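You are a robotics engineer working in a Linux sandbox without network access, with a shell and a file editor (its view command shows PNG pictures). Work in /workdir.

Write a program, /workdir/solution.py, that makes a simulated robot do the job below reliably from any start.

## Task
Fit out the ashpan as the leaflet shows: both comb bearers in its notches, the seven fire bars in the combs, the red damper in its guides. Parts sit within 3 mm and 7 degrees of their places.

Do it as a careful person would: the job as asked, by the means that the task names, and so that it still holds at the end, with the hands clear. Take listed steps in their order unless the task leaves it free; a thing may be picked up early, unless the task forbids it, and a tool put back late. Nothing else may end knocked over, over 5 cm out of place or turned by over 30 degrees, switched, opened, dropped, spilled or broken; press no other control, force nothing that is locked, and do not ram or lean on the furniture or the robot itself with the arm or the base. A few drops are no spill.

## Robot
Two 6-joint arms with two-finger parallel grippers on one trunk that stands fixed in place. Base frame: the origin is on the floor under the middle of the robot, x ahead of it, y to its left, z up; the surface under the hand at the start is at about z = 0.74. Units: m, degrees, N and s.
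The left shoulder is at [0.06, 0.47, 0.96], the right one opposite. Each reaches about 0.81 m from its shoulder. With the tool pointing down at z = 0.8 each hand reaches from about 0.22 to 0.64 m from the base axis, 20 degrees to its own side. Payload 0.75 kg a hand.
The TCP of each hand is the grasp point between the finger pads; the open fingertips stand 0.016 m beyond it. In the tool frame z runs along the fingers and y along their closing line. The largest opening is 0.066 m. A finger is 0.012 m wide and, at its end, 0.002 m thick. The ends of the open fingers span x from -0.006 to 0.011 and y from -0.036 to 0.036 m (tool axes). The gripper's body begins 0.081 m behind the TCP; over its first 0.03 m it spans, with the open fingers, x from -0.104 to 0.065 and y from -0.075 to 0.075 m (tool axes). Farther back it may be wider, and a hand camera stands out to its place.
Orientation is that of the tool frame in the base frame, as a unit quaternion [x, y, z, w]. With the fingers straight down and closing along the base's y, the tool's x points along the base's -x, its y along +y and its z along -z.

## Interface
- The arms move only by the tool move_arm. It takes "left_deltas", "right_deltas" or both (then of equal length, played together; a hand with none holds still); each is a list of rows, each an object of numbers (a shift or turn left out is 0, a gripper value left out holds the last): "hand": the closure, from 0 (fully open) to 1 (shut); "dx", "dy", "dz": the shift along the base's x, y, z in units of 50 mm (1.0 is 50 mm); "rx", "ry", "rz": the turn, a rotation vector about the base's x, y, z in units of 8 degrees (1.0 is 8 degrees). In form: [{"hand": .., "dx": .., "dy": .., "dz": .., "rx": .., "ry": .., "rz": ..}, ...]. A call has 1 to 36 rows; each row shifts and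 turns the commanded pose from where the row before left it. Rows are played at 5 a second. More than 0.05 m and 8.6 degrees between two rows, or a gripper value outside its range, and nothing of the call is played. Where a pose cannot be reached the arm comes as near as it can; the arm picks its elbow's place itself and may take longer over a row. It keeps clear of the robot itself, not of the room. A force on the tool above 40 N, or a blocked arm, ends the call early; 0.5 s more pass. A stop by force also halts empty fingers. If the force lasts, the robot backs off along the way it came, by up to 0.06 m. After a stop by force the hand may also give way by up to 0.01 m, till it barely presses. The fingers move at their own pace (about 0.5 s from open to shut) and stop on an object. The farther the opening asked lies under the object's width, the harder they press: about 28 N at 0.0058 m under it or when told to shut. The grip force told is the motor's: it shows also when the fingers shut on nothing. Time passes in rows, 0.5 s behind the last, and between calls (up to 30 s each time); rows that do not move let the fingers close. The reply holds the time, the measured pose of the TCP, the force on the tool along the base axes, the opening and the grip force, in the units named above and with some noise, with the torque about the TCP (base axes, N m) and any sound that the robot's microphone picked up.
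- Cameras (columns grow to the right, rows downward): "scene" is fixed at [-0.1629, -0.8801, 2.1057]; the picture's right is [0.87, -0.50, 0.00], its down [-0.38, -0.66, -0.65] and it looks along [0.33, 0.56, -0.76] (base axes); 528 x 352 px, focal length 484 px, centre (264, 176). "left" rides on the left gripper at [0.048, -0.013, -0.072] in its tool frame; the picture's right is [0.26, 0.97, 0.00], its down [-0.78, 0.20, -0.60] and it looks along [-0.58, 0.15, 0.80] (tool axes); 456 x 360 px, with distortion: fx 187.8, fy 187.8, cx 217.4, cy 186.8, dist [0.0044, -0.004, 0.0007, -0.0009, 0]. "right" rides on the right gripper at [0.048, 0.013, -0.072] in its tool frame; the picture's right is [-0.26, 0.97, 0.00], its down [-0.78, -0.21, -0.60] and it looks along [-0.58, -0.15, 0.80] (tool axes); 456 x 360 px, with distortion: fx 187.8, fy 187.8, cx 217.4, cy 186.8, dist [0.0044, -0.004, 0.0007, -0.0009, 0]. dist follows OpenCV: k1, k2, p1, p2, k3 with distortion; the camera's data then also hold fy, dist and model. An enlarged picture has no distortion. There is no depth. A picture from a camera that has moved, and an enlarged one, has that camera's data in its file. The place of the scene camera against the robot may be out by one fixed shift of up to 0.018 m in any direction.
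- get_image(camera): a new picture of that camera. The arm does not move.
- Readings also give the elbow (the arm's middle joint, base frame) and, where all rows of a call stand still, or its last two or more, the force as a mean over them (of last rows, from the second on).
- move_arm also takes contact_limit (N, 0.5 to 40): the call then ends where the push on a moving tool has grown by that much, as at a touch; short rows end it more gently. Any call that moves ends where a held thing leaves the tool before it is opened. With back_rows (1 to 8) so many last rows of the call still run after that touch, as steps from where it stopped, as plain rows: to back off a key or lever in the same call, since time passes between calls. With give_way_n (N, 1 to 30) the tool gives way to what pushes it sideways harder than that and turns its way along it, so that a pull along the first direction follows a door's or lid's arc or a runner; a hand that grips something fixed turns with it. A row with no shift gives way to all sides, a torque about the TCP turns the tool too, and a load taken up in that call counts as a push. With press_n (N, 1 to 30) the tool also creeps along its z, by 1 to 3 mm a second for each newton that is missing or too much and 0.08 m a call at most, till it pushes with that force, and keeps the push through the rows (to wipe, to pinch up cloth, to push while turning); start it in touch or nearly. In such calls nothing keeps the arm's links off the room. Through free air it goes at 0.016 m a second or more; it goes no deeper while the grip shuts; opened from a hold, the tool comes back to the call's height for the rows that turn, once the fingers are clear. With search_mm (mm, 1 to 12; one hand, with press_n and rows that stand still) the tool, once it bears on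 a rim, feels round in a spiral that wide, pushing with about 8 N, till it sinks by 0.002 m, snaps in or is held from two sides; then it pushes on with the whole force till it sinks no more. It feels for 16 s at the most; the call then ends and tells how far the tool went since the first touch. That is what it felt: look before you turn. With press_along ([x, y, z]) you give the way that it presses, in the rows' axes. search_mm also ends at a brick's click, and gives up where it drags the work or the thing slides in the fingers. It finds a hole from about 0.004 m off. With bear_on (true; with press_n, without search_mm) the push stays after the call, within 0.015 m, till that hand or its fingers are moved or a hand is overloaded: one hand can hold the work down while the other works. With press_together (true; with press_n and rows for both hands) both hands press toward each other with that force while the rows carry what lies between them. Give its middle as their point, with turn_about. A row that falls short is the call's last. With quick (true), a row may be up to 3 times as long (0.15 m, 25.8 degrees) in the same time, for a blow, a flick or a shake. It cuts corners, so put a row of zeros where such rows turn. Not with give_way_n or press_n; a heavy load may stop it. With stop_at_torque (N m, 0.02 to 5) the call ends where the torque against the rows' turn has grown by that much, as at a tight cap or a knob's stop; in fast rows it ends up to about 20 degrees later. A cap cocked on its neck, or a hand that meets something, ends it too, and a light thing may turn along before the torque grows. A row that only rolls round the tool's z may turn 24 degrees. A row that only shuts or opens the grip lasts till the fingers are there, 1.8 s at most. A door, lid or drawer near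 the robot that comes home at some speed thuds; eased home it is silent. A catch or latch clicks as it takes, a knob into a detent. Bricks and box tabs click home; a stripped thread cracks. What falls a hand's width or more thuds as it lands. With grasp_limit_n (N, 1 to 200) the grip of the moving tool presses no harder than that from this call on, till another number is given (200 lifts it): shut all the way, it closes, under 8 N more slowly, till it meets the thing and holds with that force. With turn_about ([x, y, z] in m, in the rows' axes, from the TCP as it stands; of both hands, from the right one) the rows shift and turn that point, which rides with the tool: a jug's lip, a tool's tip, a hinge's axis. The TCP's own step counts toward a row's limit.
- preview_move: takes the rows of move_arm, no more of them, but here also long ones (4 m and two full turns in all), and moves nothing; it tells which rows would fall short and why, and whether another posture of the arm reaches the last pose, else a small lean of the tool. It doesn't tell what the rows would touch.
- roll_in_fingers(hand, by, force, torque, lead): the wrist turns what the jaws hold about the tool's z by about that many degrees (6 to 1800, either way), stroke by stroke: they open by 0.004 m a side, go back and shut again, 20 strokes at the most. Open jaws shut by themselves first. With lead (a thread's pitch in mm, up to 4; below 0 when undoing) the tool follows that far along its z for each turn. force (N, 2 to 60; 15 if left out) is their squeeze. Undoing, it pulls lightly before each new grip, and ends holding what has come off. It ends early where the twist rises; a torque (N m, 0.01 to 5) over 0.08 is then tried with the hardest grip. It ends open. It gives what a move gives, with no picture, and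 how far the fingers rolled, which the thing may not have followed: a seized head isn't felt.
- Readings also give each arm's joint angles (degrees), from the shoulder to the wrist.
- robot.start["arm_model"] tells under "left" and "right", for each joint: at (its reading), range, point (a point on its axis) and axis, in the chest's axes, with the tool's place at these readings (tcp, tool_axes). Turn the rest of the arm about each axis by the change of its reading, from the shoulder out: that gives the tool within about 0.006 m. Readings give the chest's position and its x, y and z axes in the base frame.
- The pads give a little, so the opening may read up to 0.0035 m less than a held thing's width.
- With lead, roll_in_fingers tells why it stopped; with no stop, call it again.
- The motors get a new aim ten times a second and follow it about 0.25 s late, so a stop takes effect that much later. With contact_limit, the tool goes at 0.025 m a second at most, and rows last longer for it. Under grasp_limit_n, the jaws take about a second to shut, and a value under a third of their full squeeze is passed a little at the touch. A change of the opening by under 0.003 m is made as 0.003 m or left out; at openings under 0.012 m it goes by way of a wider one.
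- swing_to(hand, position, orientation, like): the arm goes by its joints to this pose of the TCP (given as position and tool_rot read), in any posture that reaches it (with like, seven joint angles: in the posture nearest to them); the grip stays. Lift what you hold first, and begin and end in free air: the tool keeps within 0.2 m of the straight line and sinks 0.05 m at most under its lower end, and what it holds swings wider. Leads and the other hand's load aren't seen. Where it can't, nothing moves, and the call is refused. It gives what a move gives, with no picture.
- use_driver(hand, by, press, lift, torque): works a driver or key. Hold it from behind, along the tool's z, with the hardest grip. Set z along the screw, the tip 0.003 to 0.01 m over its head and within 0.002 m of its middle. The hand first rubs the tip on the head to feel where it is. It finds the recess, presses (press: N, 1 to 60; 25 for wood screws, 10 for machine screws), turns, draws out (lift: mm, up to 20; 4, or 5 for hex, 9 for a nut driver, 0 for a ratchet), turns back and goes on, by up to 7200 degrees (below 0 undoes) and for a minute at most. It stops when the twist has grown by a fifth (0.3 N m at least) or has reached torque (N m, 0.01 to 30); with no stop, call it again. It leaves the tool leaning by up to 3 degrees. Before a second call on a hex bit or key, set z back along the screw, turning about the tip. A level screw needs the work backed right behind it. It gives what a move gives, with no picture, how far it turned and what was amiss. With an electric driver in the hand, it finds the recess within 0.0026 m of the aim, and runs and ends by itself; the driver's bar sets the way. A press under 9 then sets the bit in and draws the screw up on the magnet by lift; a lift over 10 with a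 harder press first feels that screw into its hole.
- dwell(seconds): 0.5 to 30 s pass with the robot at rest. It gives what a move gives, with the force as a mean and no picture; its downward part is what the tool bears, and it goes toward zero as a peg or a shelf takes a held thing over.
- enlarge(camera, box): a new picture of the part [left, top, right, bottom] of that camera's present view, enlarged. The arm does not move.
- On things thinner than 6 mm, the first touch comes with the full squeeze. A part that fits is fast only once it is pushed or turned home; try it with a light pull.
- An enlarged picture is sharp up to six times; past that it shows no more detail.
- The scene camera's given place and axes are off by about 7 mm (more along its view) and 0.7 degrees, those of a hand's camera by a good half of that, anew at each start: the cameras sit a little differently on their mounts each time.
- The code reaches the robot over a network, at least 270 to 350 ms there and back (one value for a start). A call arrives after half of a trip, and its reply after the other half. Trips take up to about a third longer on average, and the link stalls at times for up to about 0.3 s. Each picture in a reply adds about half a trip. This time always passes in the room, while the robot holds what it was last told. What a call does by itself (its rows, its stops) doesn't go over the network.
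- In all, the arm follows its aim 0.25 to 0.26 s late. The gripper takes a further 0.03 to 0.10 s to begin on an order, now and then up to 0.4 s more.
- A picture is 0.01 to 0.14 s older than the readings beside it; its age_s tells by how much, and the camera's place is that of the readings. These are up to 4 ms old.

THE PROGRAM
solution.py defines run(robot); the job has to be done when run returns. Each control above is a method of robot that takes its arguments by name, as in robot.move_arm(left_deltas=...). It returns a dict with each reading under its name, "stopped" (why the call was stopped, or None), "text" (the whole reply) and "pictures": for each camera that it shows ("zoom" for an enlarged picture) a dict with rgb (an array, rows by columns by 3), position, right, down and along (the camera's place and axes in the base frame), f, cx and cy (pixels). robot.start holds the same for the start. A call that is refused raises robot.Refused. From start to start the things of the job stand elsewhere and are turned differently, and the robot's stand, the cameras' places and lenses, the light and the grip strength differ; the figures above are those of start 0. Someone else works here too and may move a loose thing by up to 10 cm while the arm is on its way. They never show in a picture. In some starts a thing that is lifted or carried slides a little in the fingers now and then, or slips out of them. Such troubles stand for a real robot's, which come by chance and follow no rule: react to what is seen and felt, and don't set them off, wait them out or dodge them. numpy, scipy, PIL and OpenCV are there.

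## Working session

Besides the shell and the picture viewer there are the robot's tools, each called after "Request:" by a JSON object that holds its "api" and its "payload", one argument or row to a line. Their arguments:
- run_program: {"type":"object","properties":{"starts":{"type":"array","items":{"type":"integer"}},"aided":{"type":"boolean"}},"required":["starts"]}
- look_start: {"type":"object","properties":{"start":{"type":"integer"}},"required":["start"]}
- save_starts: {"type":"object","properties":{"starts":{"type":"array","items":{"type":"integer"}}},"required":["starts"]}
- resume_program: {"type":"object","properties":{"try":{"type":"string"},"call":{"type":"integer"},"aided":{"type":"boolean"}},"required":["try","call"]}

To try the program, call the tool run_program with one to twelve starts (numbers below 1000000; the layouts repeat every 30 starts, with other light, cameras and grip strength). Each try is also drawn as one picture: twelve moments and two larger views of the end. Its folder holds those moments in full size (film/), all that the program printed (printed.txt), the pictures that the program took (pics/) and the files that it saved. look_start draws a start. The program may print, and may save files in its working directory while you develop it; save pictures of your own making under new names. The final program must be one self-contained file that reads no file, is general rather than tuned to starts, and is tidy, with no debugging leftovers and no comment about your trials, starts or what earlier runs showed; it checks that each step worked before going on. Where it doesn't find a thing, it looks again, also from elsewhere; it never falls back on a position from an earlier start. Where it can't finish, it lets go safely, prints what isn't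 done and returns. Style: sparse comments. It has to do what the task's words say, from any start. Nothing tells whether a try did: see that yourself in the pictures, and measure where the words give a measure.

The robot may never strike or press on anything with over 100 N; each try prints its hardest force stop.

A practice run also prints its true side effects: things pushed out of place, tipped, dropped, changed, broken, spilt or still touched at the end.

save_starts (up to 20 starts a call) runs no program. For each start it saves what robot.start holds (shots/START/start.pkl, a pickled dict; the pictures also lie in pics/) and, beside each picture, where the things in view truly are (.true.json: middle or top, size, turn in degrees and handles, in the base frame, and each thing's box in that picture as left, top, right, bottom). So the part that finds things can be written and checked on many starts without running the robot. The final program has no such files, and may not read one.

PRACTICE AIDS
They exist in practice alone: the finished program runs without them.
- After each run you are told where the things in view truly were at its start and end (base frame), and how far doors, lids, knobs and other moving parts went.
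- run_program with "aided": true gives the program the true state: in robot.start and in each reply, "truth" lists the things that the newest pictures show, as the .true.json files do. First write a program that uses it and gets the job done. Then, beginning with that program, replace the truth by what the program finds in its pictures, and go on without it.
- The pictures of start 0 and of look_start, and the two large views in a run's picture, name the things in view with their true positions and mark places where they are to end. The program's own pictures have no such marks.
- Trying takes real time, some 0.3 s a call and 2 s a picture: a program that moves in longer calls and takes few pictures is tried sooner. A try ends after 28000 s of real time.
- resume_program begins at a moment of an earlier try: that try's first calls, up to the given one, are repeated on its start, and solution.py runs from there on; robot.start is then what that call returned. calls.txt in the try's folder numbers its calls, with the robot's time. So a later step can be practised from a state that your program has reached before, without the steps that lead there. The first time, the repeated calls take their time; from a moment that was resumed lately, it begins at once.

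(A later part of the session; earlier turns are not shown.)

```bash
cd /workdir && cat lib/f_find.py lib/h_scout.py
```

```text
# ---------------------------------------------------------------- finding things

# How things rest when level: roll about the long axis in degrees, and height of the lowest point over the table in mm.
RESTS = {'pan': [(0, 0)], 'rack': [(0, 0)], 'bar': [(0, 0), (0, 10), (0, 10), (82, 0), (82, 28), (0, 34)],
         'bearer': [(0, 0), (0, 22), (90, 0), (90, 28)], 'damper': [(0, 8), (0, 8), (90, 0), (90, 8)]}
FIXTURES = 'pan', 'rack'
COARSE, FINE = 2.2, 1.1
TOLL = {'pan': 0, 'rack': 0.2, 'bar': 0.2, 'bearer': 0.08, 'damper': 0.15}
MOST_ROLL = {'pan': 0, 'rack': 0, 'bar': 180, 'bearer': 115, 'damper': 115}


def poses(shifts, turns):
    T = np.tile(np.eye(4), (len(shifts), 1, 1))
    T[:, :3, :3], T[:, :3, 3] = turns, shifts
    return T


class Sketch:
    """A coarse model, quick to try at many poses: points on edges, past their ends, and inside for the colour."""

    def __init__(self, kind):
        shape, self.layer, self.toll = SHAPES[kind], 12 + list(SHAPES).index(kind), TOLL[kind]
        convex = np.flatnonzero(shape.convex)
        keep = convex[np.argsort(shape.rank[convex])[:240 if kind in FIXTURES else 120]]
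        points, steps = shape.points[keep], shape.steps[keep] * len(convex) / len(keep)
        eyes = 10 * unit(np.array(list(itertools.product(range(-4, 5), repeat=3))) + (0.03, 0.02, 0.01))
        visible = np.array([shape.cast(eye, points - eye) > 1 - 4e-5 for eye in eyes])
        level = np.abs(unit(steps))[:, :2 if kind in FIXTURES else 1].max(1) > 0.999
        self.lines = np.c_[points, steps][level]
        ends = level & (np.abs(points[:, 0]) > shape.high[0] - 0.02) & (kind not in FIXTURES)
        inside = RANDOM.uniform(shape.low, shape.high, (3000, 3))
        inside = inside[shape.distance(inside) < 0][:30]
        order = RANDOM.permutation(len(points) + ends.sum() + len(inside))
        past = points[ends] + np.sign(points[ends]) * (0.024, 0, 0)
        self.points = np.vstack([points, past, inside])[order].astype(np.float32)
        self.steps = np.vstack([steps, steps[ends], 0 * inside])[order].astype(np.float32)
        self.sign = np.r_[np.ones(len(points)), np.full(len(past), -1.5), np.ones(len(inside))][order]
        self.inner = order >= len(points) + len(past)
        self.visible = np.c_[visible, visible[:, ends], np.ones((len(eyes), len(inside)), bool)][:, order]
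        corners = np.vstack(shape.pieces)
        self.corners = corners[ConvexHull(corners).vertices]


SKETCHES = {kind: Sketch(kind) for kind in SHAPES}


class Clues:
    """What one picture offers to a search: straight segments, and odds for edges of each direction and for colours."""

    def __init__(self, picture):
        self.picture = picture
        self.begin([])
        gx, gy = (cv2.Sobel(picture.log(), -1, *order) / 8 for order in ((1, 0), (0, 1)))
        distances = [self.distance_to_edges(gx, gy, k * np.pi / 12) for k in range(12)]
        colours = self.colour_odds()
        self.odds = {}
        for blur in (COARSE, FINE):
            odds = np.array([self.edge_odds(d, blur * picture.zoom ** 0.7) for d in distances] + colours)
            self.odds[blur] = (40 * odds[:, ::int(blur), ::int(blur)]).astype(np.int8)
        grey = picture.log().mean(2), picture.log()[..., 0] - picture.log()[..., 1] + 4
        found = [cv2.createLineSegmentDetector().detect(np.clip((g - 3.2) * 100, 0, 255).astype(np.uint8))[0] for g in grey]
        ends = np.vstack([np.zeros((0, 1, 4))] + [f for f in found if f is not None]).reshape(-1, 2, 2) + 0.5
        self.segments = ends[np.linalg.norm(ends[:, 1] - ends[:, 0], axis=1) > 12]

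    @staticmethod
    def distance_to_edges(gx, gy, angle):
        c, s = np.cos(angle), np.sin(angle)
        y, x = np.mgrid[-3:4, -3:4]
        kernel = np.exp(-0.5 * ((c * x + s * y) / 0.4) ** 2 - 0.5 * ((c * y - s * x) / 1.5) ** 2)
        across, along = (np.linalg.norm(cv2.filter2D(g.astype(np.float32), -1, kernel / kernel.sum()), axis=2)
                         for g in (c * gx + s * gy, c * gy - s * gx))
        ridge = across >= cv2.dilate(across, ((np.abs(c * y - s * x) < 0.5) & (np.hypot(x, y) < 1.5)).astype(np.uint8))
        edge = ridge & (across > 0.025) & (across > 3 * along)
        return cv2.distanceTransform((~edge).astype(np.uint8), cv2.DIST_L2, 3)

    def edge_odds(self, distance, blur):
        """How much a pixel speaks for a model edge; in clutter, where anything would match, little."""
        near = np.exp(-0.5 * (distance / blur) ** 2)
        return np.log(0.3 + 0.7 * near / np.maximum(cv2.blur(near, (25 * self.picture.zoom,) * 2), 0.15))

    def colour_odds(self):
        """Colours count against the bare table, which takes out the camera's cast."""
        picture = self.picture
        tone = cv2.blur(picture.log(), (2, 2)) @ np.array([[1, 1, 1 / 3], [0, -1, 1 / 3], [-1, 0, 1 / 3]])
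        spots = apply(invert(self.camera), np.mgrid[0.24:0.6:0.01, -0.21:0.55:0.01, TABLE:TABLE + 0.5].reshape(3, -1).T)
        u, v = picture.project(spots[picture.shows(spots)]).astype(int).T
        if len(u) < 30:
            return [np.zeros(picture.free.shape)] * len(SHAPES)
        sample = tone[v, u]
        yellow, red, light = (tone - np.median(sample[sample[:, 2] >= np.percentile(sample[:, 2], 60)], 0)).transpose(2, 0, 1)
        fits = {'pan': (yellow < -0.1) & (light < 0), 'rack': (yellow > -0.05) & (light < -0.15),
                'bar': (yellow < -0.05) & (light < 0.05) & (light > -1.5), 'damper': red > 0.1,
                'bearer': ((np.abs(yellow) > 0.04) | (np.abs(light) > 0.25)) & (red < 0.2)}
        return [np.where(fits[kind], 0.1 if kind == 'bearer' else 0.4, -1.5) for kind in SHAPES]

    def begin(self, things):
        """Take the camera's place as it is now believed, and note what the known things cover."""
        picture = self.picture
        self.camera = picture.arm.pose_at(picture.q) @ picture.arm.camera.local
        self.depth = np.where(picture.free, 9, 0).astype(np.float16)
        self.depth[[0, 1, 2, -3, -2, -1]] = self.depth[:, [0, 1, 2, -3, -2, -1]] = 0
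        self.explained = (~picture.free).astype(np.uint8)
        for thing in things:
            self.cover(thing)

    def rays(self, pixels):
        flat = (pixels - self.picture.centre) / self.picture.f
        return np.concatenate([flat, np.ones_like(flat[..., :1])], -1)

    def cover(self, thing):
        T = invert(thing.pose()) @ self.camera
        grid = np.mgrid[1:self.picture.size[0]:2, 1:self.picture.size[1]:2].T
        depth = thing.shape.cast(T[:3, 3], self.rays(grid).reshape(-1, 3) @ T[:3, :3].T).reshape(grid.shape[:2])
        depth = cv2.erode(np.kron(depth, np.ones((2, 2))).astype(np.float32), np.ones((3, 3), np.uint8))
        self.depth = np.minimum(self.depth, depth - 4 * MM).astype(np.float16)
        points = apply(invert(T), Edges(self.picture, invert(T), [(thing.shape, np.eye(4))], []).points)
        for u in self.picture.project(points).astype(int).tolist():
            cv2.circle(self.explained, u, 1 + self.picture.zoom, 1, -1)

    def leads(self):
        """For each segment: the eye, the rays through both ends, and how much of it is not yet explained."""
        t = np.linspace(0.05, 0.95, 10)[:, None, None]
        u = np.clip((self.segments[:, 0] * t + self.segments[:, 1] * (1 - t)).astype(int), 0, self.picture.size - 1)
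        fresh = 1 - self.explained[u[..., 1], u[..., 0]].mean(0)
        rays = self.rays(self.segments) @ self.camera[:3, :3].T
        weight = np.linalg.norm(self.segments[:, 1] - self.segments[:, 0], axis=1) * fresh * (fresh > 0.3)
        return np.c_[np.tile(self.camera[:3, 3], (len(rays), 1)), rays.reshape(-1, 6), weight]

    def score(self, sketch, T, blur, count=None):
        """The evidence for each pose, over the pixels of edge that the model shows there."""
        out, picture, inner = np.zeros(len(T)), self.picture, sketch.inner[:count]
        V = (invert(self.camera) @ T).astype(np.float32)
        near = (V[:, 2, 3] < 0.55) & (np.abs(V[:, :2, 3]) < V[:, 2:3, 3] * 1.25 + 0.1).all(1)
        R, shift = V[near, :3, :3], V[near, :3, 3:]
        P, D = R @ sketch.points[:count].T + shift, R @ sketch.steps[:count].T
        z = np.maximum(P[:, 2], 0.01)
        x, y = P[:, 0] / z, P[:, 1] / z
        dx, dy = D[:, 0] - x * D[:, 2], D[:, 1] - y * D[:, 2]
        u = np.clip(x * picture.f + picture.centre[0], 0, picture.size[0] - 1).astype(int)
        v = np.clip(y * picture.f + picture.centre[1], 0, picture.size[1] - 1).astype(int)
        eye = -R.transpose(0, 2, 1) @ P
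        eye = np.rint(4 * eye / np.abs(eye).max(1, keepdims=True) + 4).astype(int)
        shown = sketch.visible[eye[:, 0] * 81 + eye[:, 1] * 9 + eye[:, 2], np.arange(len(inner))] & (self.depth[v, u] > z)
        length = (np.hypot(dx, dy) + 8 * MM * inner) / np.maximum(z, 0.15) * picture.f * shown * (z > 0.03)
        layer = np.where(inner, sketch.layer, np.rint(np.arctan2(dx, -dy) / np.pi * 12).astype(int) % 12)
        gain = self.odds[blur][layer, v // int(blur), u // int(blur)] * sketch.sign[:count] / 40
        gain = np.where(((self.explained[v, u] > 0) & ~inner) | (sketch.sign[:count] < 0), np.minimum(gain, 0), gain)
        out[near] = (length * (gain - sketch.toll * (sketch.sign[:count] > 0))).sum(1)
        return out


class Finder:
    """Looks for things of a kind anywhere on the table, in several pictures at once."""

    def __init__(self, pictures, known):
        for picture in pictures:
            picture.clues = picture.clues or Clues(picture)
            picture.clues.begin(known)
        self.clues = [picture.clues for picture in pictures]

    def add(self, thing):
        for clues in self.clues:
            clues.cover(thing)

    def evidence(self, kind, T, blur=FINE, count=None):
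        return sum(clues.score(SKETCHES[kind], T, blur, count) for clues in self.clues)

    def guesses(self, kind, n, askew):
        """Poses that lay a long edge of the model along a segment; askew, the thing may lie anyhow."""
        sketch, leads = SKETCHES[kind], np.vstack([clues.leads() for clues in self.clues])
        leads = leads[(leads[:, [5, 8]] < -0.2).all(1) & (leads[:, 9] > 0)]
        if not len(leads):
            return np.zeros((0, 4, 4))
        lead, line = RANDOM.choice(leads, n, p=leads[:, 9] / leads[:, 9].sum()), RANDOM.choice(sketch.lines, n)
        odd = RANDOM.random((3, n)) < np.array([[0.2 + 0.7 * askew], [0.6 * askew], [0.5 * askew]]) * (kind not in FIXTURES)
        roll, level = RANDOM.choice(RESTS[kind], n).T
        level = np.where(odd[0], RANDOM.uniform(0, 65, n), level) * MM
        roll = np.where(odd[1], RANDOM.uniform(0, MOST_ROLL[kind], n), roll) * DEG * RANDOM.choice((-1, 1), n)
        rest = Rotation.from_euler('zx', np.c_[np.arctan2(line[:, 4], line[:, 3]) + RANDOM.choice((0, np.pi), n), roll])
        corners, point = rest.as_matrix() @ sketch.corners.T, rest.apply(line[:, :3])
        low, high = corners.min(2), corners.max(2)
        height = TABLE + level + point[:, 2] - low[:, 2]
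        a, b = (lead[:, :3] + ray * ((h - lead[:, 2]) / ray[:, 2])[:, None]
                for ray, h in ((lead[:, 3:6], height), (lead[:, 6:9], height + odd[2] * RANDOM.normal(0, 0.02, n))))
        slack, way = high[:, 0] - low[:, 0] - np.linalg.norm(b - a, axis=1), unit(b - a)
        point[:, 0] = low[:, 0] + slack * np.clip(RANDOM.uniform(-0.6, 1.6, n), 0, 1)
        turn = Rotation.from_euler('yz', np.c_[-np.arcsin(way[:, 2]), np.arctan2(way[:, 1], way[:, 0])])
        T = poses(a - turn.apply(point), (turn * rest).as_matrix())
        return T[(slack > -0.02) & self.on_table(kind, T)]

    @staticmethod
    def on_table(kind, T):
        lowest = (T[:, 2, :3] @ SKETCHES[kind].corners.T).min(1) + T[:, 2, 3] - TABLE
        return (T[:, 0, 3] > 0.15) & (T[:, 0, 3] < 0.8) & (np.abs(T[:, 1, 3]) < 0.7) & (lowest > -0.004) & (lowest < 0.075)

    def candidates(self, kind, askew, extra=()):
        """The best poses, far enough apart, each improved by random steps; best first."""
        T = self.guesses(kind, 20000, askew)
        T = T[np.argsort(-self.evidence(kind, T, COARSE, 40))[:1200]]
        T = T[np.argsort(-self.evidence(kind, T, COARSE))]
        picked = list(extra)
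        for U in T:
            if len(picked) < 24 + len(extra) and all(np.linalg.norm((U - V)[:3, 3]) > 0.008 or
                                                     np.abs(np.abs(U) - np.abs(V)).max() > 0.3 for V in picked):
                picked.append(U)
        T, fixture = np.array(picked).reshape(-1, 4, 4), kind in FIXTURES
        sigma = np.r_[spread((3, 3, 3 * (askew or not fixture)), np.array([1.5 if fixture else 8, 1.5, 1.5]) * askew), 1.5 * DEG]
        for blur in 6 * [COARSE] + 4 * [FINE] if len(T) else ():
            steps = RANDOM.normal(size=(24 * len(T), 7)) * sigma * (RANDOM.random((24 * len(T), 7)) < 0.5) * blur / 2.5
            steps[::24] = 0
            old, wobble = np.repeat(T, 24, 0), Rotation.from_rotvec(steps[:, 3:6]).as_matrix()
            tries = poses(old[:, :3, 3] + steps[:, :3], Rotation.from_euler('z', steps[:, 6:]).as_matrix() @ old[:, :3, :3] @ wobble)
            merit = self.evidence(kind, tries, blur) - 1e4 * ~(fixture | self.on_table(kind, tries))
            T = tries[merit.reshape(-1, 24).argmax(1) + 24 * np.arange(len(T))]
        return T[np.argsort(-self.evidence(kind, T))]


# ---------------------------------------------------------------- taking stock

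HOME = np.array([10, -5, 105, 0, 75, 0]) * DEG
HALF_TURN = pose(turn=(0, 0, np.pi))
# Views of the left part of the table, mirrored for the narrower right part: spot (x, y), distance, yaw and lean.
SURVEY = [(0.42, 0.39, 0.3, 100, 15), (0.44, 0.2, 0.28, 100, 15), (0.44, 0.02, 0.33, 95, 20), (0.34, 0.1, 0.3, -10, 0),
          (0.54, 0.1, 0.33, -10, -25), (0.55, 0.33, 0.28, 0, -15), (0.26, 0.35, 0.3, -10, 20), (0.44, 0.26, 0.28, -85, 0),
          (0.44, 0.04, 0.31, -85, -15)]


def upright(T, z):
    return pose((T[0, 3], T[1, 3], z), (0, 0, np.arctan2(T[1, 0], T[0, 0])))


def same_place(A, B, distance):
    return np.linalg.norm((A - B)[:3, 3]) < distance and abs(A[:3, 0] @ B[:3, 0]) > 0.98


class Scout:
    """Looks round with the hand cameras, and keeps the list of things true."""

    def __init__(self, rig):
        self.rig = rig
        rig.things = [Thing(rig.belief, kind) for kind in ['pan'] + 2 * ['rack'] + 2 * ['bearer'] + 7 * ['bar'] + ['damper']]
        self.pan = rig.things[0]
        self.seats = leaflet_order(self.pan)

    def look(self, arm, spot=None):
        """A picture, enlarged round the spot if there is one; everything known that it shows is measured."""
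        picture = self.rig.snap(arm, spot)
        self.rig.study(picture, self.rig.known())
        return picture

    def park(self, arm):
        if np.abs(arm.joints.q - HOME * arm.mirror).max() > 5 * DEG:
            self.rig.go(arm, HOME * arm.mirror)

    def tour(self, arm, views):
        """Pictures from those of the views (spot, distance, yaw, lean) that the arm can get to."""
        rig, pictures = self.rig, []
        self.park(rig.other(arm))
        if arm.held is None and arm.gap < 0.06:
            rig.set_gap(arm, WIDEST)
        for spot, distance, yaw, lean in views:
            q = viewpoint(arm, spot, distance, yaw * arm.sign * DEG, lean * DEG)
            path = rig.route(arm, q) if arm.allows(q) and rig.room(arm, q) > 0.02 else None
            if path is not None:
                rig.follow(arm, path)
                pictures += [self.look(arm), self.look(arm, spot)]
        return pictures

    def survey(self, twist=0):
        return [picture for arm in self.rig.arms[::-1] for picture in self.tour(arm, [
            (np.array([x, y * max(arm.sign, -0.8), TABLE + 0.03]), distance, yaw + twist, lean) for x, y, distance, yaw, lean in SURVEY])]

    def circle(self, spot, distance):
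        """Pictures of a spot from several sides."""
        views = [(spot, distance, yaw, lean) for yaw, lean in ((-75, -25), (-15, -20), (80, 20))]
        return [picture for arm in self.rig.arms for picture in self.tour(arm, views)]

    def watch(self, arm, T, shape):
        """Bring the idle arm's camera to where it sees the side of a part at the pose T; None where it can't."""
        rig, points, options = self.rig, apply(T, shape.cloud[::4]), []
        blockers = [(s, invert(B)) for s, B in rig.other(arm).solids() + [self.pan.solid()]]
        for yaw, lean, distance in itertools.product(range(-120, 121, 20), (-45, -30, -15), (0.25, 0.32)):
            q = viewpoint(arm, points.mean(0), distance, yaw * DEG, lean * DEG)
            if arm.allows(q, 2 * DEG):
                eye = (arm.pose_at(q) @ arm.camera.local)[:3, 3]
                hidden = np.any([s.cast(apply(B, eye), (points - eye) @ B[:3, :3].T) < 1 for s, B in blockers], 0).mean()
                sight = unit(points.mean(0) - eye)
                options.append(((sight @ T[:3, 0]) ** 2 + 2 * (sight[2] + 0.6) ** 2 + 1.5 * hidden + 2 * distance, q))
        for _, q in sorted(options, key=lambda option: option[0])[:40]:
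            path = rig.route(arm, q) if rig.room(arm, q) > 0.025 else None
            if path is not None:
                rig.follow(arm, path)
                return arm
        return None

    def sightings(self, pictures):
        """What looks like the pan in single pictures: (merit, picture, pose)."""
        out = []
        for picture in pictures[::2]:
            finder = Finder([picture], [])
            found = finder.candidates('pan', askew=True)[:4]
            out += [(merit, picture, T) for merit, T in zip(finder.evidence('pan', found), found) if merit > 250]
        return sorted(out, key=lambda sighting: -sighting[0])

    def calibrate(self, pictures):
        """Find the pan as the place on which most pictures agree, and set both arms right by it."""
        def agreeing(T):
            return list({p: (merit, p, U) for merit, p, U in sightings[::-1] if same_place(T, U, 0.045)}.values())[::-1]

        sightings = self.sightings(pictures)
        votes = max((agreeing(T) for _, _, T in sightings), key=lambda group: sum(s[0] for s in group), default=[])
        if len(votes) < 2:
            raise Setback('the ashpan is not in sight')
        first = max(votes, key=lambda s: s[0])[2]
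        close = self.circle(np.mean([T[:3, 3] for _, _, T in votes], 0) + (0, 0, 0.03), 0.28)
        sightings += self.sightings(close)
        sightings.sort(key=lambda sighting: -sighting[0])
        votes = sorted(agreeing(first), key=lambda s: -s[0])
        if any(sum(p.arm is arm for _, p, _ in votes) < 2 for arm in self.rig.arms):
            raise Setback('the ashpan was not seen well enough')
        self.pan.reset(None, upright(first, TABLE), spread((40, 40, 0.3), (0.1, 0.1, 8)))
        self.pan.known = True
        for _, picture, T in votes:
            T = T if T[:3, 0] @ first[:3, 0] > 0 else T @ HALF_TURN
            self.rig.study(picture, [self.pan], invert(picture.clues.camera) @ T)
        ways = np.array([self.pan.pose(), self.pan.pose() @ HALF_TURN])
        way = ways[Finder(pictures + close, []).evidence('pan', ways).argmax()]
        self.pan.reset(None, upright(way, TABLE), spread((4, 4, 0.3), (0.1, 0.1, 2)))
        for picture in close + pictures:
            self.rig.study(picture, [self.pan])
        self.rig.note_room(self.pan)
        return pictures + close

    def missing(self, kind=None):
        return [thing for thing in self.rig.things if not thing.known and kind in (None, thing.kind)]

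    def likely(self, kind):
        """Poses worth trying: where a thing was last, a part in a seat or a rack's slot, a rack under a part."""
        def in_slots(part):
            return [pose((0, y * MM, IN_RACK[part] * MM)) for y in RACK_SLOTS]

        last = [thing.pose() for thing in self.missing(kind) if thing.pose()[2, 3] > 0.5]
        if kind == 'rack':
            return last + [upright(t.pose() @ invert(T), TABLE) for t in self.rig.known() if t.kind in ('bar', 'bearer')
                           and abs(t.pose()[2, 3] - TABLE - IN_RACK[t.kind] * MM) < 5 * MM for T in in_slots(t.kind)]
        return (last + [self.pan.pose() @ seat.locals[0] for seat in self.seats if seat.kind == kind]
                + [t.pose() @ T for t in self.rig.known() if t.kind == 'rack' and kind != 'pan' for T in in_slots(kind)])

    def in_pan(self, part):
        return (np.abs(apply(invert(self.pan.pose()), part.middle())) < (0.085, 0.1, 0.1)).all()

    def adopt(self, finder, kinds, least):
        """Give the best places that the finder offers to the missing things of these kinds."""
        options = [(kind, askew, finder.candidates(kind, askew, () if askew else self.likely(kind)))
                   for kind in kinds if self.missing(kind) for askew in ((False,) if kind in FIXTURES else (False, True))]
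        options += [(kind, askew, found @ HALF_TURN) for kind, askew, found in options if kind == 'pan']
        new = []
        while True:
            offers = [(merit * (0.8 if askew else 1), kind, askew, T) for kind, askew, found in options if self.missing(kind)
                      for merit, T in zip(finder.evidence(kind, found), found) if merit > least]
            for merit, kind, askew, T in sorted(offers, key=lambda offer: -offer[0]):
                around = [t.solid() for t in self.rig.known() if kind not in FIXTURES or t.kind in FIXTURES]
                if clearance([(SHAPES[kind], T)], around, 0) > -2.5 * MM:
                    break
            else:
                return new
            thing = self.missing(kind)[0]
            thing.reset(None, T, spread((2, 2, 0.3), (0.1, 0.1, 1)) if kind in FIXTURES else spread(2, (5 if askew else 2, 1, 1)))
            thing.known = True
            finder.add(thing)
            new.append(thing)

    def search(self, pictures, steps=(1500, 800, 400, 300)):
        """Find the missing things, the plainest first."""
        for least in steps:
            if self.missing():
                finder = Finder(pictures, [t for t in self.rig.known() if not self.rig.holder(t)])
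                new = [t for kinds in (['pan'], ['bar', 'bearer', 'damper'], ['rack']) for t in self.adopt(finder, kinds, least)]
                for picture in pictures:
                    self.rig.study(picture, new)
                for thing in new:
                    self.rig.note_room(thing)
                    if thing.kind not in FIXTURES and self.in_pan(thing):
                        thing.attach(self.pan)
                self.review(pictures, new)
        for picture in pictures:
            picture.clues = None

    def review(self, pictures, things):
        """Give up the places that these pictures speak against."""
        for thing in things:
            if not self.rig.holder(thing) and support(pictures, thing, 200) < ENOUGH[thing.kind] - 0.03:
                thing.known = False


def support(pictures, thing, least):
    """How well the pictures bear out a thing; not a number where they show too few of its edge points."""
    values, counts = np.array([p.support.get(thing, (0, 0)) for p in pictures] + [(0, 0)]).T
    return values @ counts / counts.sum() if counts.sum() >= least else np.nan
```

```bash
cd /workdir && cat lib/g_plan.py
```

```text
# ---------------------------------------------------------------- grips and seats

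# A face to take a thing by: its roll about the long axis, where the pads bear (y, z), how much deeper the
# fingertips go, the width, and the offsets from the middle.
Face = collections.namedtuple('Face', 'roll bearing depth width offsets cost swivel', defaults=(0, 0))
FACES = {'bar': [Face(0, (0, 0), 9, 12, (0, 15, 28)), Face(180, (0, -15), 3, 9, (0, 14))]
         + [Face(roll, (0, -13.7), 3.3, 27, (0, 14, 24)) for roll in (82, -82)],
         'bearer': [Face(0, (0, -8), 8, 8, (0, 10.5, 21, 31.5)), Face(0, (0, -5.5), 5.5, 8, (10.5, 31.5), 1),
                    Face(180, (0, -17), 7, 8, (0, 21))] + [Face(roll, (0, -12.5), 3, 25, (10.5, 31.5)) for roll in (90, -90)],
         'damper': [Face(0, (0, -6), 6, 3, (0, 8)), Face(0, (0, -31), 7, 3, (36,), 1)]
         + [Face(roll, (0, -46), 1, 44, (32,)) for roll in (90, -90)],
         'pan': [Face(0, (89.6, 46), 6, 2.8, (0, 12, 24, 36), 0, swivel) for swivel in (0, 180)]
         + [Face(0, (79.6, 46), 6, 2.8, (0, 12, 24, 36, 48), 0, swivel) for swivel in (90, -90)]}
EASY_OFFSET = {'bar': 9, 'bearer': 20, 'damper': 25, 'pan': 100}
HOVER = 0.06


class Grip:
    """A pose of the tool on a thing. Begun with a tilt, it rolls the thing into line as the fingers shut."""

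    def __init__(self, kind, face, offset, lean, yaw, tilt=0):
        self.recipe = kind, face, offset, lean, yaw
        self.roll, self.width = face.roll * DEG, (face.width + 2 * face.depth * np.sin(abs(tilt) * DEG)) * MM
        self.pinch = (pose(turn=(0, 0, face.swivel * DEG)) @ pose(np.r_[0, face.bearing] * MM, (self.roll, 0, 0))
                      @ pose(turn=(0, 0, yaw)) @ pose((-offset * MM, 0, 0), (tilt * DEG, 0, 0)))
        sunk = face.depth - 4.9 * np.sin(abs(lean) * DEG) * (0.4 if face.roll == 0 else 1)
        self.local = self.pinch @ pose(np.array([-np.tan(lean * DEG), 0, -1]) * sunk * MM) @ facing(0, lean * DEG) @ pose(-TIP)
        self.cost = (offset / EASY_OFFSET[kind]) ** 2 + ((lean - 20) / 35) ** 2 + max(0, abs(lean) - 30) / 12 + face.cost

    def tilted(self, tilt):
        return Grip(*self.recipe, tilt)

    def moved(self, local):
        grip = copy.copy(self)
        grip.local = local
        return grip

    def outward(self, part_pose):
        return part_pose[:3, :3] @ self.pinch[:3, 2]

    def tool(self, part_pose, height=0):
        """Tool pose on a part, or that far out from the gripped face."""
        return pose(self.outward(part_pose) * height) @ part_pose @ self.local


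GRIPS = {kind: [Grip(kind, face, offset, lean, yaw) for face in faces for offset in sorted({*face.offsets, *np.negative(face.offsets)})
                for yaw in (0, np.pi) for lean in (-40, -28, -15, 0, 15, 28, 40)] for kind, faces in FACES.items()}
# Ways to come down on a part: cost, tilt, spare opening and the clearance needed (mm).
APPROACHES = [(cost + abs(tilt) / 7, tilt, spare, need) for tilt in (0, 11, -11, 22, -22)
              for cost, spare, need in ((0, 12, 3), (1, 7, 1.5), (4, 5, 0.5))]


class Seat:
    """A part's place in the pan, and the stops (aside, up) on the way in."""
    STOPS = {'bearer': [(0, 13)], 'bar': [(0, 12)], 'damper': [(-3, 43), (0.8, 43), (0, 30)]}

    def __init__(self, pan, kind, name, place, yaw):
        self.pan, self.kind, self.name = pan, kind, name
        self.locals = [pose(np.array(place) * MM, (0, 0, yaw + flip)) for flip in (0, np.pi)]
        self.stops = [pose((0, aside * MM, up * MM)) for aside, up in self.STOPS[kind]]
        self.hover = pose((0, 0, 0.08 if kind == 'damper' else 0.05))

    def holds(self, part, height=3 * MM):
        """Whether both ends of the part are in this place, or less than the height above it."""
        ends = part.shape.middle + np.outer((-0.75, 0.75), part.shape.high * (1, 0, 0))
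        return part.kind == self.kind and any(
            T[2, 2] > np.cos(10 * DEG) and (np.linalg.norm((apply(T, ends) - ends) / (3.5 * MM, 3 * MM, height), axis=1) < 1).all()
            for T in np.linalg.inv(self.pan.pose() @ np.array(self.locals)) @ part.pose())


def leaflet_order(pan):
    return ([Seat(pan, 'bearer', f'comb bearer {i + 1}', (0, y, 54.5), 0) for i, y in enumerate((-65, 65))]
            + [Seat(pan, 'bar', f'fire bar {i + 1}', (21 * (i - 3), 0, 61.8), np.pi / 2) for i in range(7)]
            + [Seat(pan, 'damper', 'damper', (0, -93.3, 71.8), 0)])


def strain(arm, *poses):
    """Cost of holding the tool at these poses; infinite where the arm can't."""
    worst = 0
    for T in poses:
        q = arm.solve(T)
        if not arm.allows(q, 2 * DEG):
            return np.inf
        worst = max(worst, 2 * np.exp(-arm.slack(q) / (8 * DEG)).sum() + (q[3] / 1.2) ** 2)
    return worst


def hands_apart(first, second):
    if np.linalg.norm((first.pinch - second.pinch)[:3, 3]) < 0.025:
        return False
    return all(clearance(hand_solids(first.tool(np.eye(4), a), first.width + 0.012),
                         hand_solids(second.tool(np.eye(4), b), second.width + 0.012), 0.02) > 0.009
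               for a, b in ((0, 0), (0, 0.03), (0.03, 0)))


class Planner:
    """Chooses arms and grips that take a part to a seat, through hand-overs if need be."""

    def __init__(self, rig, pan):
        self.rig, self.pan, self.variety, self.pan_home = rig, pan, 0, None

    def picks(self, part, T=None, dearest=np.inf):
        T = part.pose() if T is None else T
        costs = {(arm, grip): strain(arm, grip.tool(T), grip.tool(T, HOVER)) + grip.cost + self.variety * RANDOM.random()
                 for arm in self.rig.arms for grip in GRIPS[part.kind] if grip.cost < dearest and grip.outward(T)[2] > 0.55}
        return {key: cost for key, cost in costs.items() if cost < np.inf}

    def put(self, arm, grip, seat):
        """The cost of seating a part that the arm holds by this grip, and the better way round for it."""
        pan, options = self.pan.pose(), [(np.inf, None)]
        for local in seat.locals if grip.roll == 0 else ():
            cost = strain(arm, grip.tool(pan @ local), grip.tool(pan @ seat.hover @ local))
            if cost < np.inf:
                hand = hand_solids(grip.tool(pan @ local), grip.width + 6 * MM)
                around = [thing.solid() for thing in self.rig.known() if thing.parent is None]
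                if self.rig.open_room(hand) > 5 * MM and clearance(hand, around, 3 * MM) > 2 * MM:
                    options.append((cost, local))
        return min(options, key=lambda option: option[0])

    def puts(self, seat):
        costs = {(arm, grip): self.put(arm, grip, seat)[0] for arm in self.rig.arms for grip in GRIPS[seat.kind]}
        return {key: cost for key, cost in costs.items() if cost < np.inf}

    def rank(self, parts, seats):
        """The parts, led by the one for the first seat with which all seats are filled with the least trouble."""
        picks, puts = [self.picks(part) for part in parts], [self.puts(seat) for seat in seats]
        cost = np.array([[min([15] + [pick[key] + put[key] for key in pick if key in put]) for pick in picks] for put in puts])
        cost[0] -= 100
        best = parts[linear_sum_assignment(cost)[1][0]]
        return sorted(parts, key=lambda part: part is not best)

    def gets_down(self, arm, grip, part, T, spare=12, need=3):
        """Whether the open hand gets to its grip on the part, were that at T."""
        poses = [grip.tool(T, height) for height in (0, 0.015, HOVER)]
        return strain(arm, *poses) < np.inf and all(
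            self.rig.clear(arm, U, grip.width + spare * MM, part, need * MM) for U in poses)

    def onward(self, part, puts):
        """A test of whether an arm's grip leads on to one of the puts; without puts, to the table."""
        @functools.cache
        def test(arm, grip):
            return ((arm, grip) in (puts or {}) or self.depot(arm, grip, part, puts) is not None
                    or puts and self.relay(arm, grip, part.kind, puts))
        return test

    def pick(self, part, puts):
        """Arm, grip and opening for taking a part, or None."""
        if any(self.rig.apart(part, raised(part.pose(), height * MM), 0) < -2 * MM for height in (9, 18, 30)):
            return None
        onward = self.onward(part, puts)
        options = [(cost + (puts or {}).get(key, 8) + way[0], key, way[1:]) for key, cost in self.picks(part).items()
                   for way in APPROACHES if key[1].roll == 0 or way[1] == 0]
        for _, (arm, grip), (tilt, spare, need) in sorted(options, key=lambda option: option[0]):
            tilted = grip.tilted(tilt)
            if self.gets_down(arm, tilted, part, part.pose(), spare, need) and onward(arm, grip):
                return arm, tilted, tilted.width + spare * MM
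        return None

    def depot(self, arm, grip, part, puts=None):
        """A bare patch of the table for a held part; given puts, one where it stands and can be taken by one of them."""
        if puts is not None and (grip.roll != 0 or part.kind == 'damper'):
            return None
        level, options = pose(turn=(-grip.roll, 0, 0)), []
        height = TABLE - apply(level, part.shape.cloud)[:, 2].min()
        takers = sorted(puts, key=lambda key: puts[key] + key[1].cost)[:8] if puts is not None else [(arm, grip)]
        for x, y, yaw in itertools.product((0.26, 0.285, 0.31, 0.35, 0.42, 0.49), np.arange(-0.2, 0.4, 0.04), np.arange(12) * 30 * DEG):
            T = pose((x, y, height), (0, 0, yaw)) @ level
            cost = strain(arm, grip.tool(T))
            if cost < np.inf and self.rig.on_table(part.shape, T) and self.rig.apart(part, T, 0.03) > 0.025:
                options += [(cost + strain(a, g.tool(T)) + g.cost + abs(y), T, a, g) for a, g in takers]
        for cost, T, taker, second in sorted(options, key=lambda option: option[0]):
            if cost < np.inf and self.gets_down(arm, grip, part, T, 12, 6) and self.gets_down(taker, second, part, T, 12, 6):
                return T
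        return None

    def relay(self, giver, first, kind, puts, twice=True):
        """Where to hand the part over and the taker's grip, from which it is seated or once more handed over."""
        taker = self.rig.other(giver)
        grips = [grip for grip in GRIPS[kind] if (taker, grip) in puts or twice and first.roll != 0 and grip.roll == 0]
        for second in sorted(grips, key=lambda grip: grip.cost + puts.get((taker, grip), 10)):
            meeting = self.meeting(giver, first, second) if hands_apart(first, second) else None
            if meeting is not None and ((taker, second) in puts or self.relay(taker, second, kind, puts, False)):
                return meeting, second
        return None

    def meeting(self, giver, first, second):
        """A pose of the part in the air at which both arms can have their grips on it."""
        taker, options = self.rig.other(giver), []
        for x, yaw in itertools.product((0.34, 0.4), np.arange(12) * 30 * DEG):
            T = pose((x, 0, TABLE + 0.19), (0, 0, yaw)) @ pose(turn=(-(first.roll + second.roll) / 2, 0, 0))
            options.append((strain(giver, first.tool(T), first.tool(T, HOVER))
                            + strain(taker, second.tool(T), second.tool(T, HOVER)), T))
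        for cost, T in sorted(options, key=lambda option: option[0]):
            if cost < np.inf:
                one, two = (arm.solids(arm.solve(grip.tool(T)), grip.width) for arm, grip in ((giver, first), (taker, second)))
                if clearance(one[4:], two[4:], 0.03) > 0.025 and self.rig.open_room(one[:5] + two[:5]) > 0.02:
                    return T
        return None

    # ------------------------------------------------------------ sliding things

    def trouble(self, T, seats):
        """The cost of the hardest of these seats, were the pan at T."""
        return max(min([20] + [strain(arm, grip.tool(T @ seat.locals[0]), grip.tool(T @ seat.hover @ seat.locals[0])) + grip.cost
                               for arm in self.rig.arms for grip in GRIPS[seat.kind] if grip.roll == 0 and grip.cost < 3])
                   for seat in seats)

    def pull(self, seats):
        """Arm, grip and goal for sliding the pan, by a little, to where these seats are in reach; None if it should stay."""
        rig, now = self.rig, self.pan.pose()
        trouble, options = self.trouble(now, seats), []
        if trouble < 5:
            return None
        if self.pan_home is None:
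            self.pan_home = now
        for x, y, yaw in itertools.product((-15, -30, -37, -43), (-24, -12, 0, 12, 24), range(-24, 25, 6)):
            T = pose(self.pan_home[:3, 3] + (x * MM, y * MM, 0), (0, 0, yaw * DEG)) @ pose(-self.pan_home[:3, 3]) @ self.pan_home
            step = step_between(now, T)
            room = min(rig.apart(self.pan, part_way(now, step, t), 8 * MM) for t in (0.4, 0.7, 1))
            if np.hypot(x, y) < 45 and room > 2 * MM:
                cost = self.trouble(T, seats[:3] + seats[3:][-2:]) + abs(yaw) / 40 - room / (5 * MM)
                options.append((cost, T, step))
        for _, T, step in sorted(options, key=lambda option: option[0])[:8]:
            if self.trouble(T, seats) < trouble - 1.5:
                # A sliding pan turns about its middle as if its friction lay on a ring of this radius.
                line = np.r_[step[:2], 0], 0.065 ** 2 * step[5]
                grips = [(cost + abs(np.cross(apply(now, grip.pinch[:3, 3]) - now[:3, 3], line[0])[2] - line[1])
                          / np.linalg.norm(line[0]) / (8 * MM) + (grip.pinch[:3, 3] @ now[:3, :3].T @ line[0] < 0) * 5, arm, grip)
                         for (arm, grip), cost in self.picks(self.pan).items()]
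                for _, arm, grip in sorted(grips, key=lambda option: option[0])[:40]:
                    if self.gets_down(arm, grip, self.pan, now) and self.gets_down(arm, grip, self.pan, T):
                        return arm, grip, T
        return None

    def drags(self, part):
        """The shifts along which a part can be slid, shortest first."""
        rig, T, shifts = self.rig, part.pose(), []
        least = rig.apart(part, raised(T, 2 * MM), 0) - 1.5 * MM
        for angle in np.arctan2(T[1, 0], T[0, 0]) + np.r_[-3, 3, 177, 183, 0:360:30] * DEG:
            for shift in np.arange(1, 19)[:, None] * 8 * MM * (np.cos(angle), np.sin(angle), 0):
                U = pose(shift) @ T
                if (rig.apart(part, raised(U, 2 * MM), 0) < least or rig.open_room([(part.shape, raised(U, 0.01))]) < 0
                        or not rig.on_table(part.shape, U) and shift[:2] @ (1, 2) < 0):
                    break
                shifts.append(shift)
        return sorted(shifts, key=lambda shift: np.linalg.norm(shift) + 0.01 * self.variety * RANDOM.random())

    def rescue(self, part, puts):
        """For a part that no grip gets at: arm, pose of the shut fingertips on it and the shift that frees it, or None."""
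        shifts, onward = self.drags(part), self.onward(part, puts)
        for shift in shifts:
            U = pose(shift) @ part.pose()
            picks = self.picks(part, U, 9)
            if any(self.gets_down(*key, part, U) and onward(*key) for key in sorted(picks, key=picks.get)[:50]):
                touch = self.touch(part, shift)
                if touch:
                    return *touch, shift
        for shift in RANDOM.permutation(shifts)[:12]:
            touch = self.touch(part, shift)
            if touch:
                return *touch, shift
        return None

    def touch(self, part, shift):
        """The arm and the tool's pose with which to press on a part so that it follows the shift."""
        rig, T, options = self.rig, part.pose(), []
        for offset in np.arange(-3, 4) * 0.02:
            above = apply(T, part.shape.middle + (offset, 0, 0)) + (0, 0, 0.1)
            drop = part.shape.cast(apply(invert(T), above), -T[2:3, :3])[0]
            arm_of_force = offset * T[:3, 0]
            cost = (np.linalg.norm(np.cross(arm_of_force, unit(shift))) - 0.3 * arm_of_force @ unit(shift)) / 0.01 + (offset / 0.04) ** 2
            for arm, yaw, lean in itertools.product(rig.arms, range(0, 360, 30), (-30, -15, 0, 15, 30)) if drop < 1 else ():
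                U = pose(above - (0, 0, drop - 4.9 * MM * np.sin(abs(lean) * DEG))) @ facing(yaw * DEG, lean * DEG) @ pose(-TIP)
                options.append((cost + (lean / 20) ** 2 + strain(arm, U, raised(U, HOVER), pose(shift) @ U), arm, U))
        for cost, arm, U in sorted(options, key=lambda option: option[0])[:200]:
            if cost < np.inf and all(rig.clear(arm, V, 0, part, 2 * MM)
                                     for V in (U, raised(U, 0.02), pose(shift / 2) @ U, pose(shift) @ U)):
                return arm, invert(T) @ U
        return None
```

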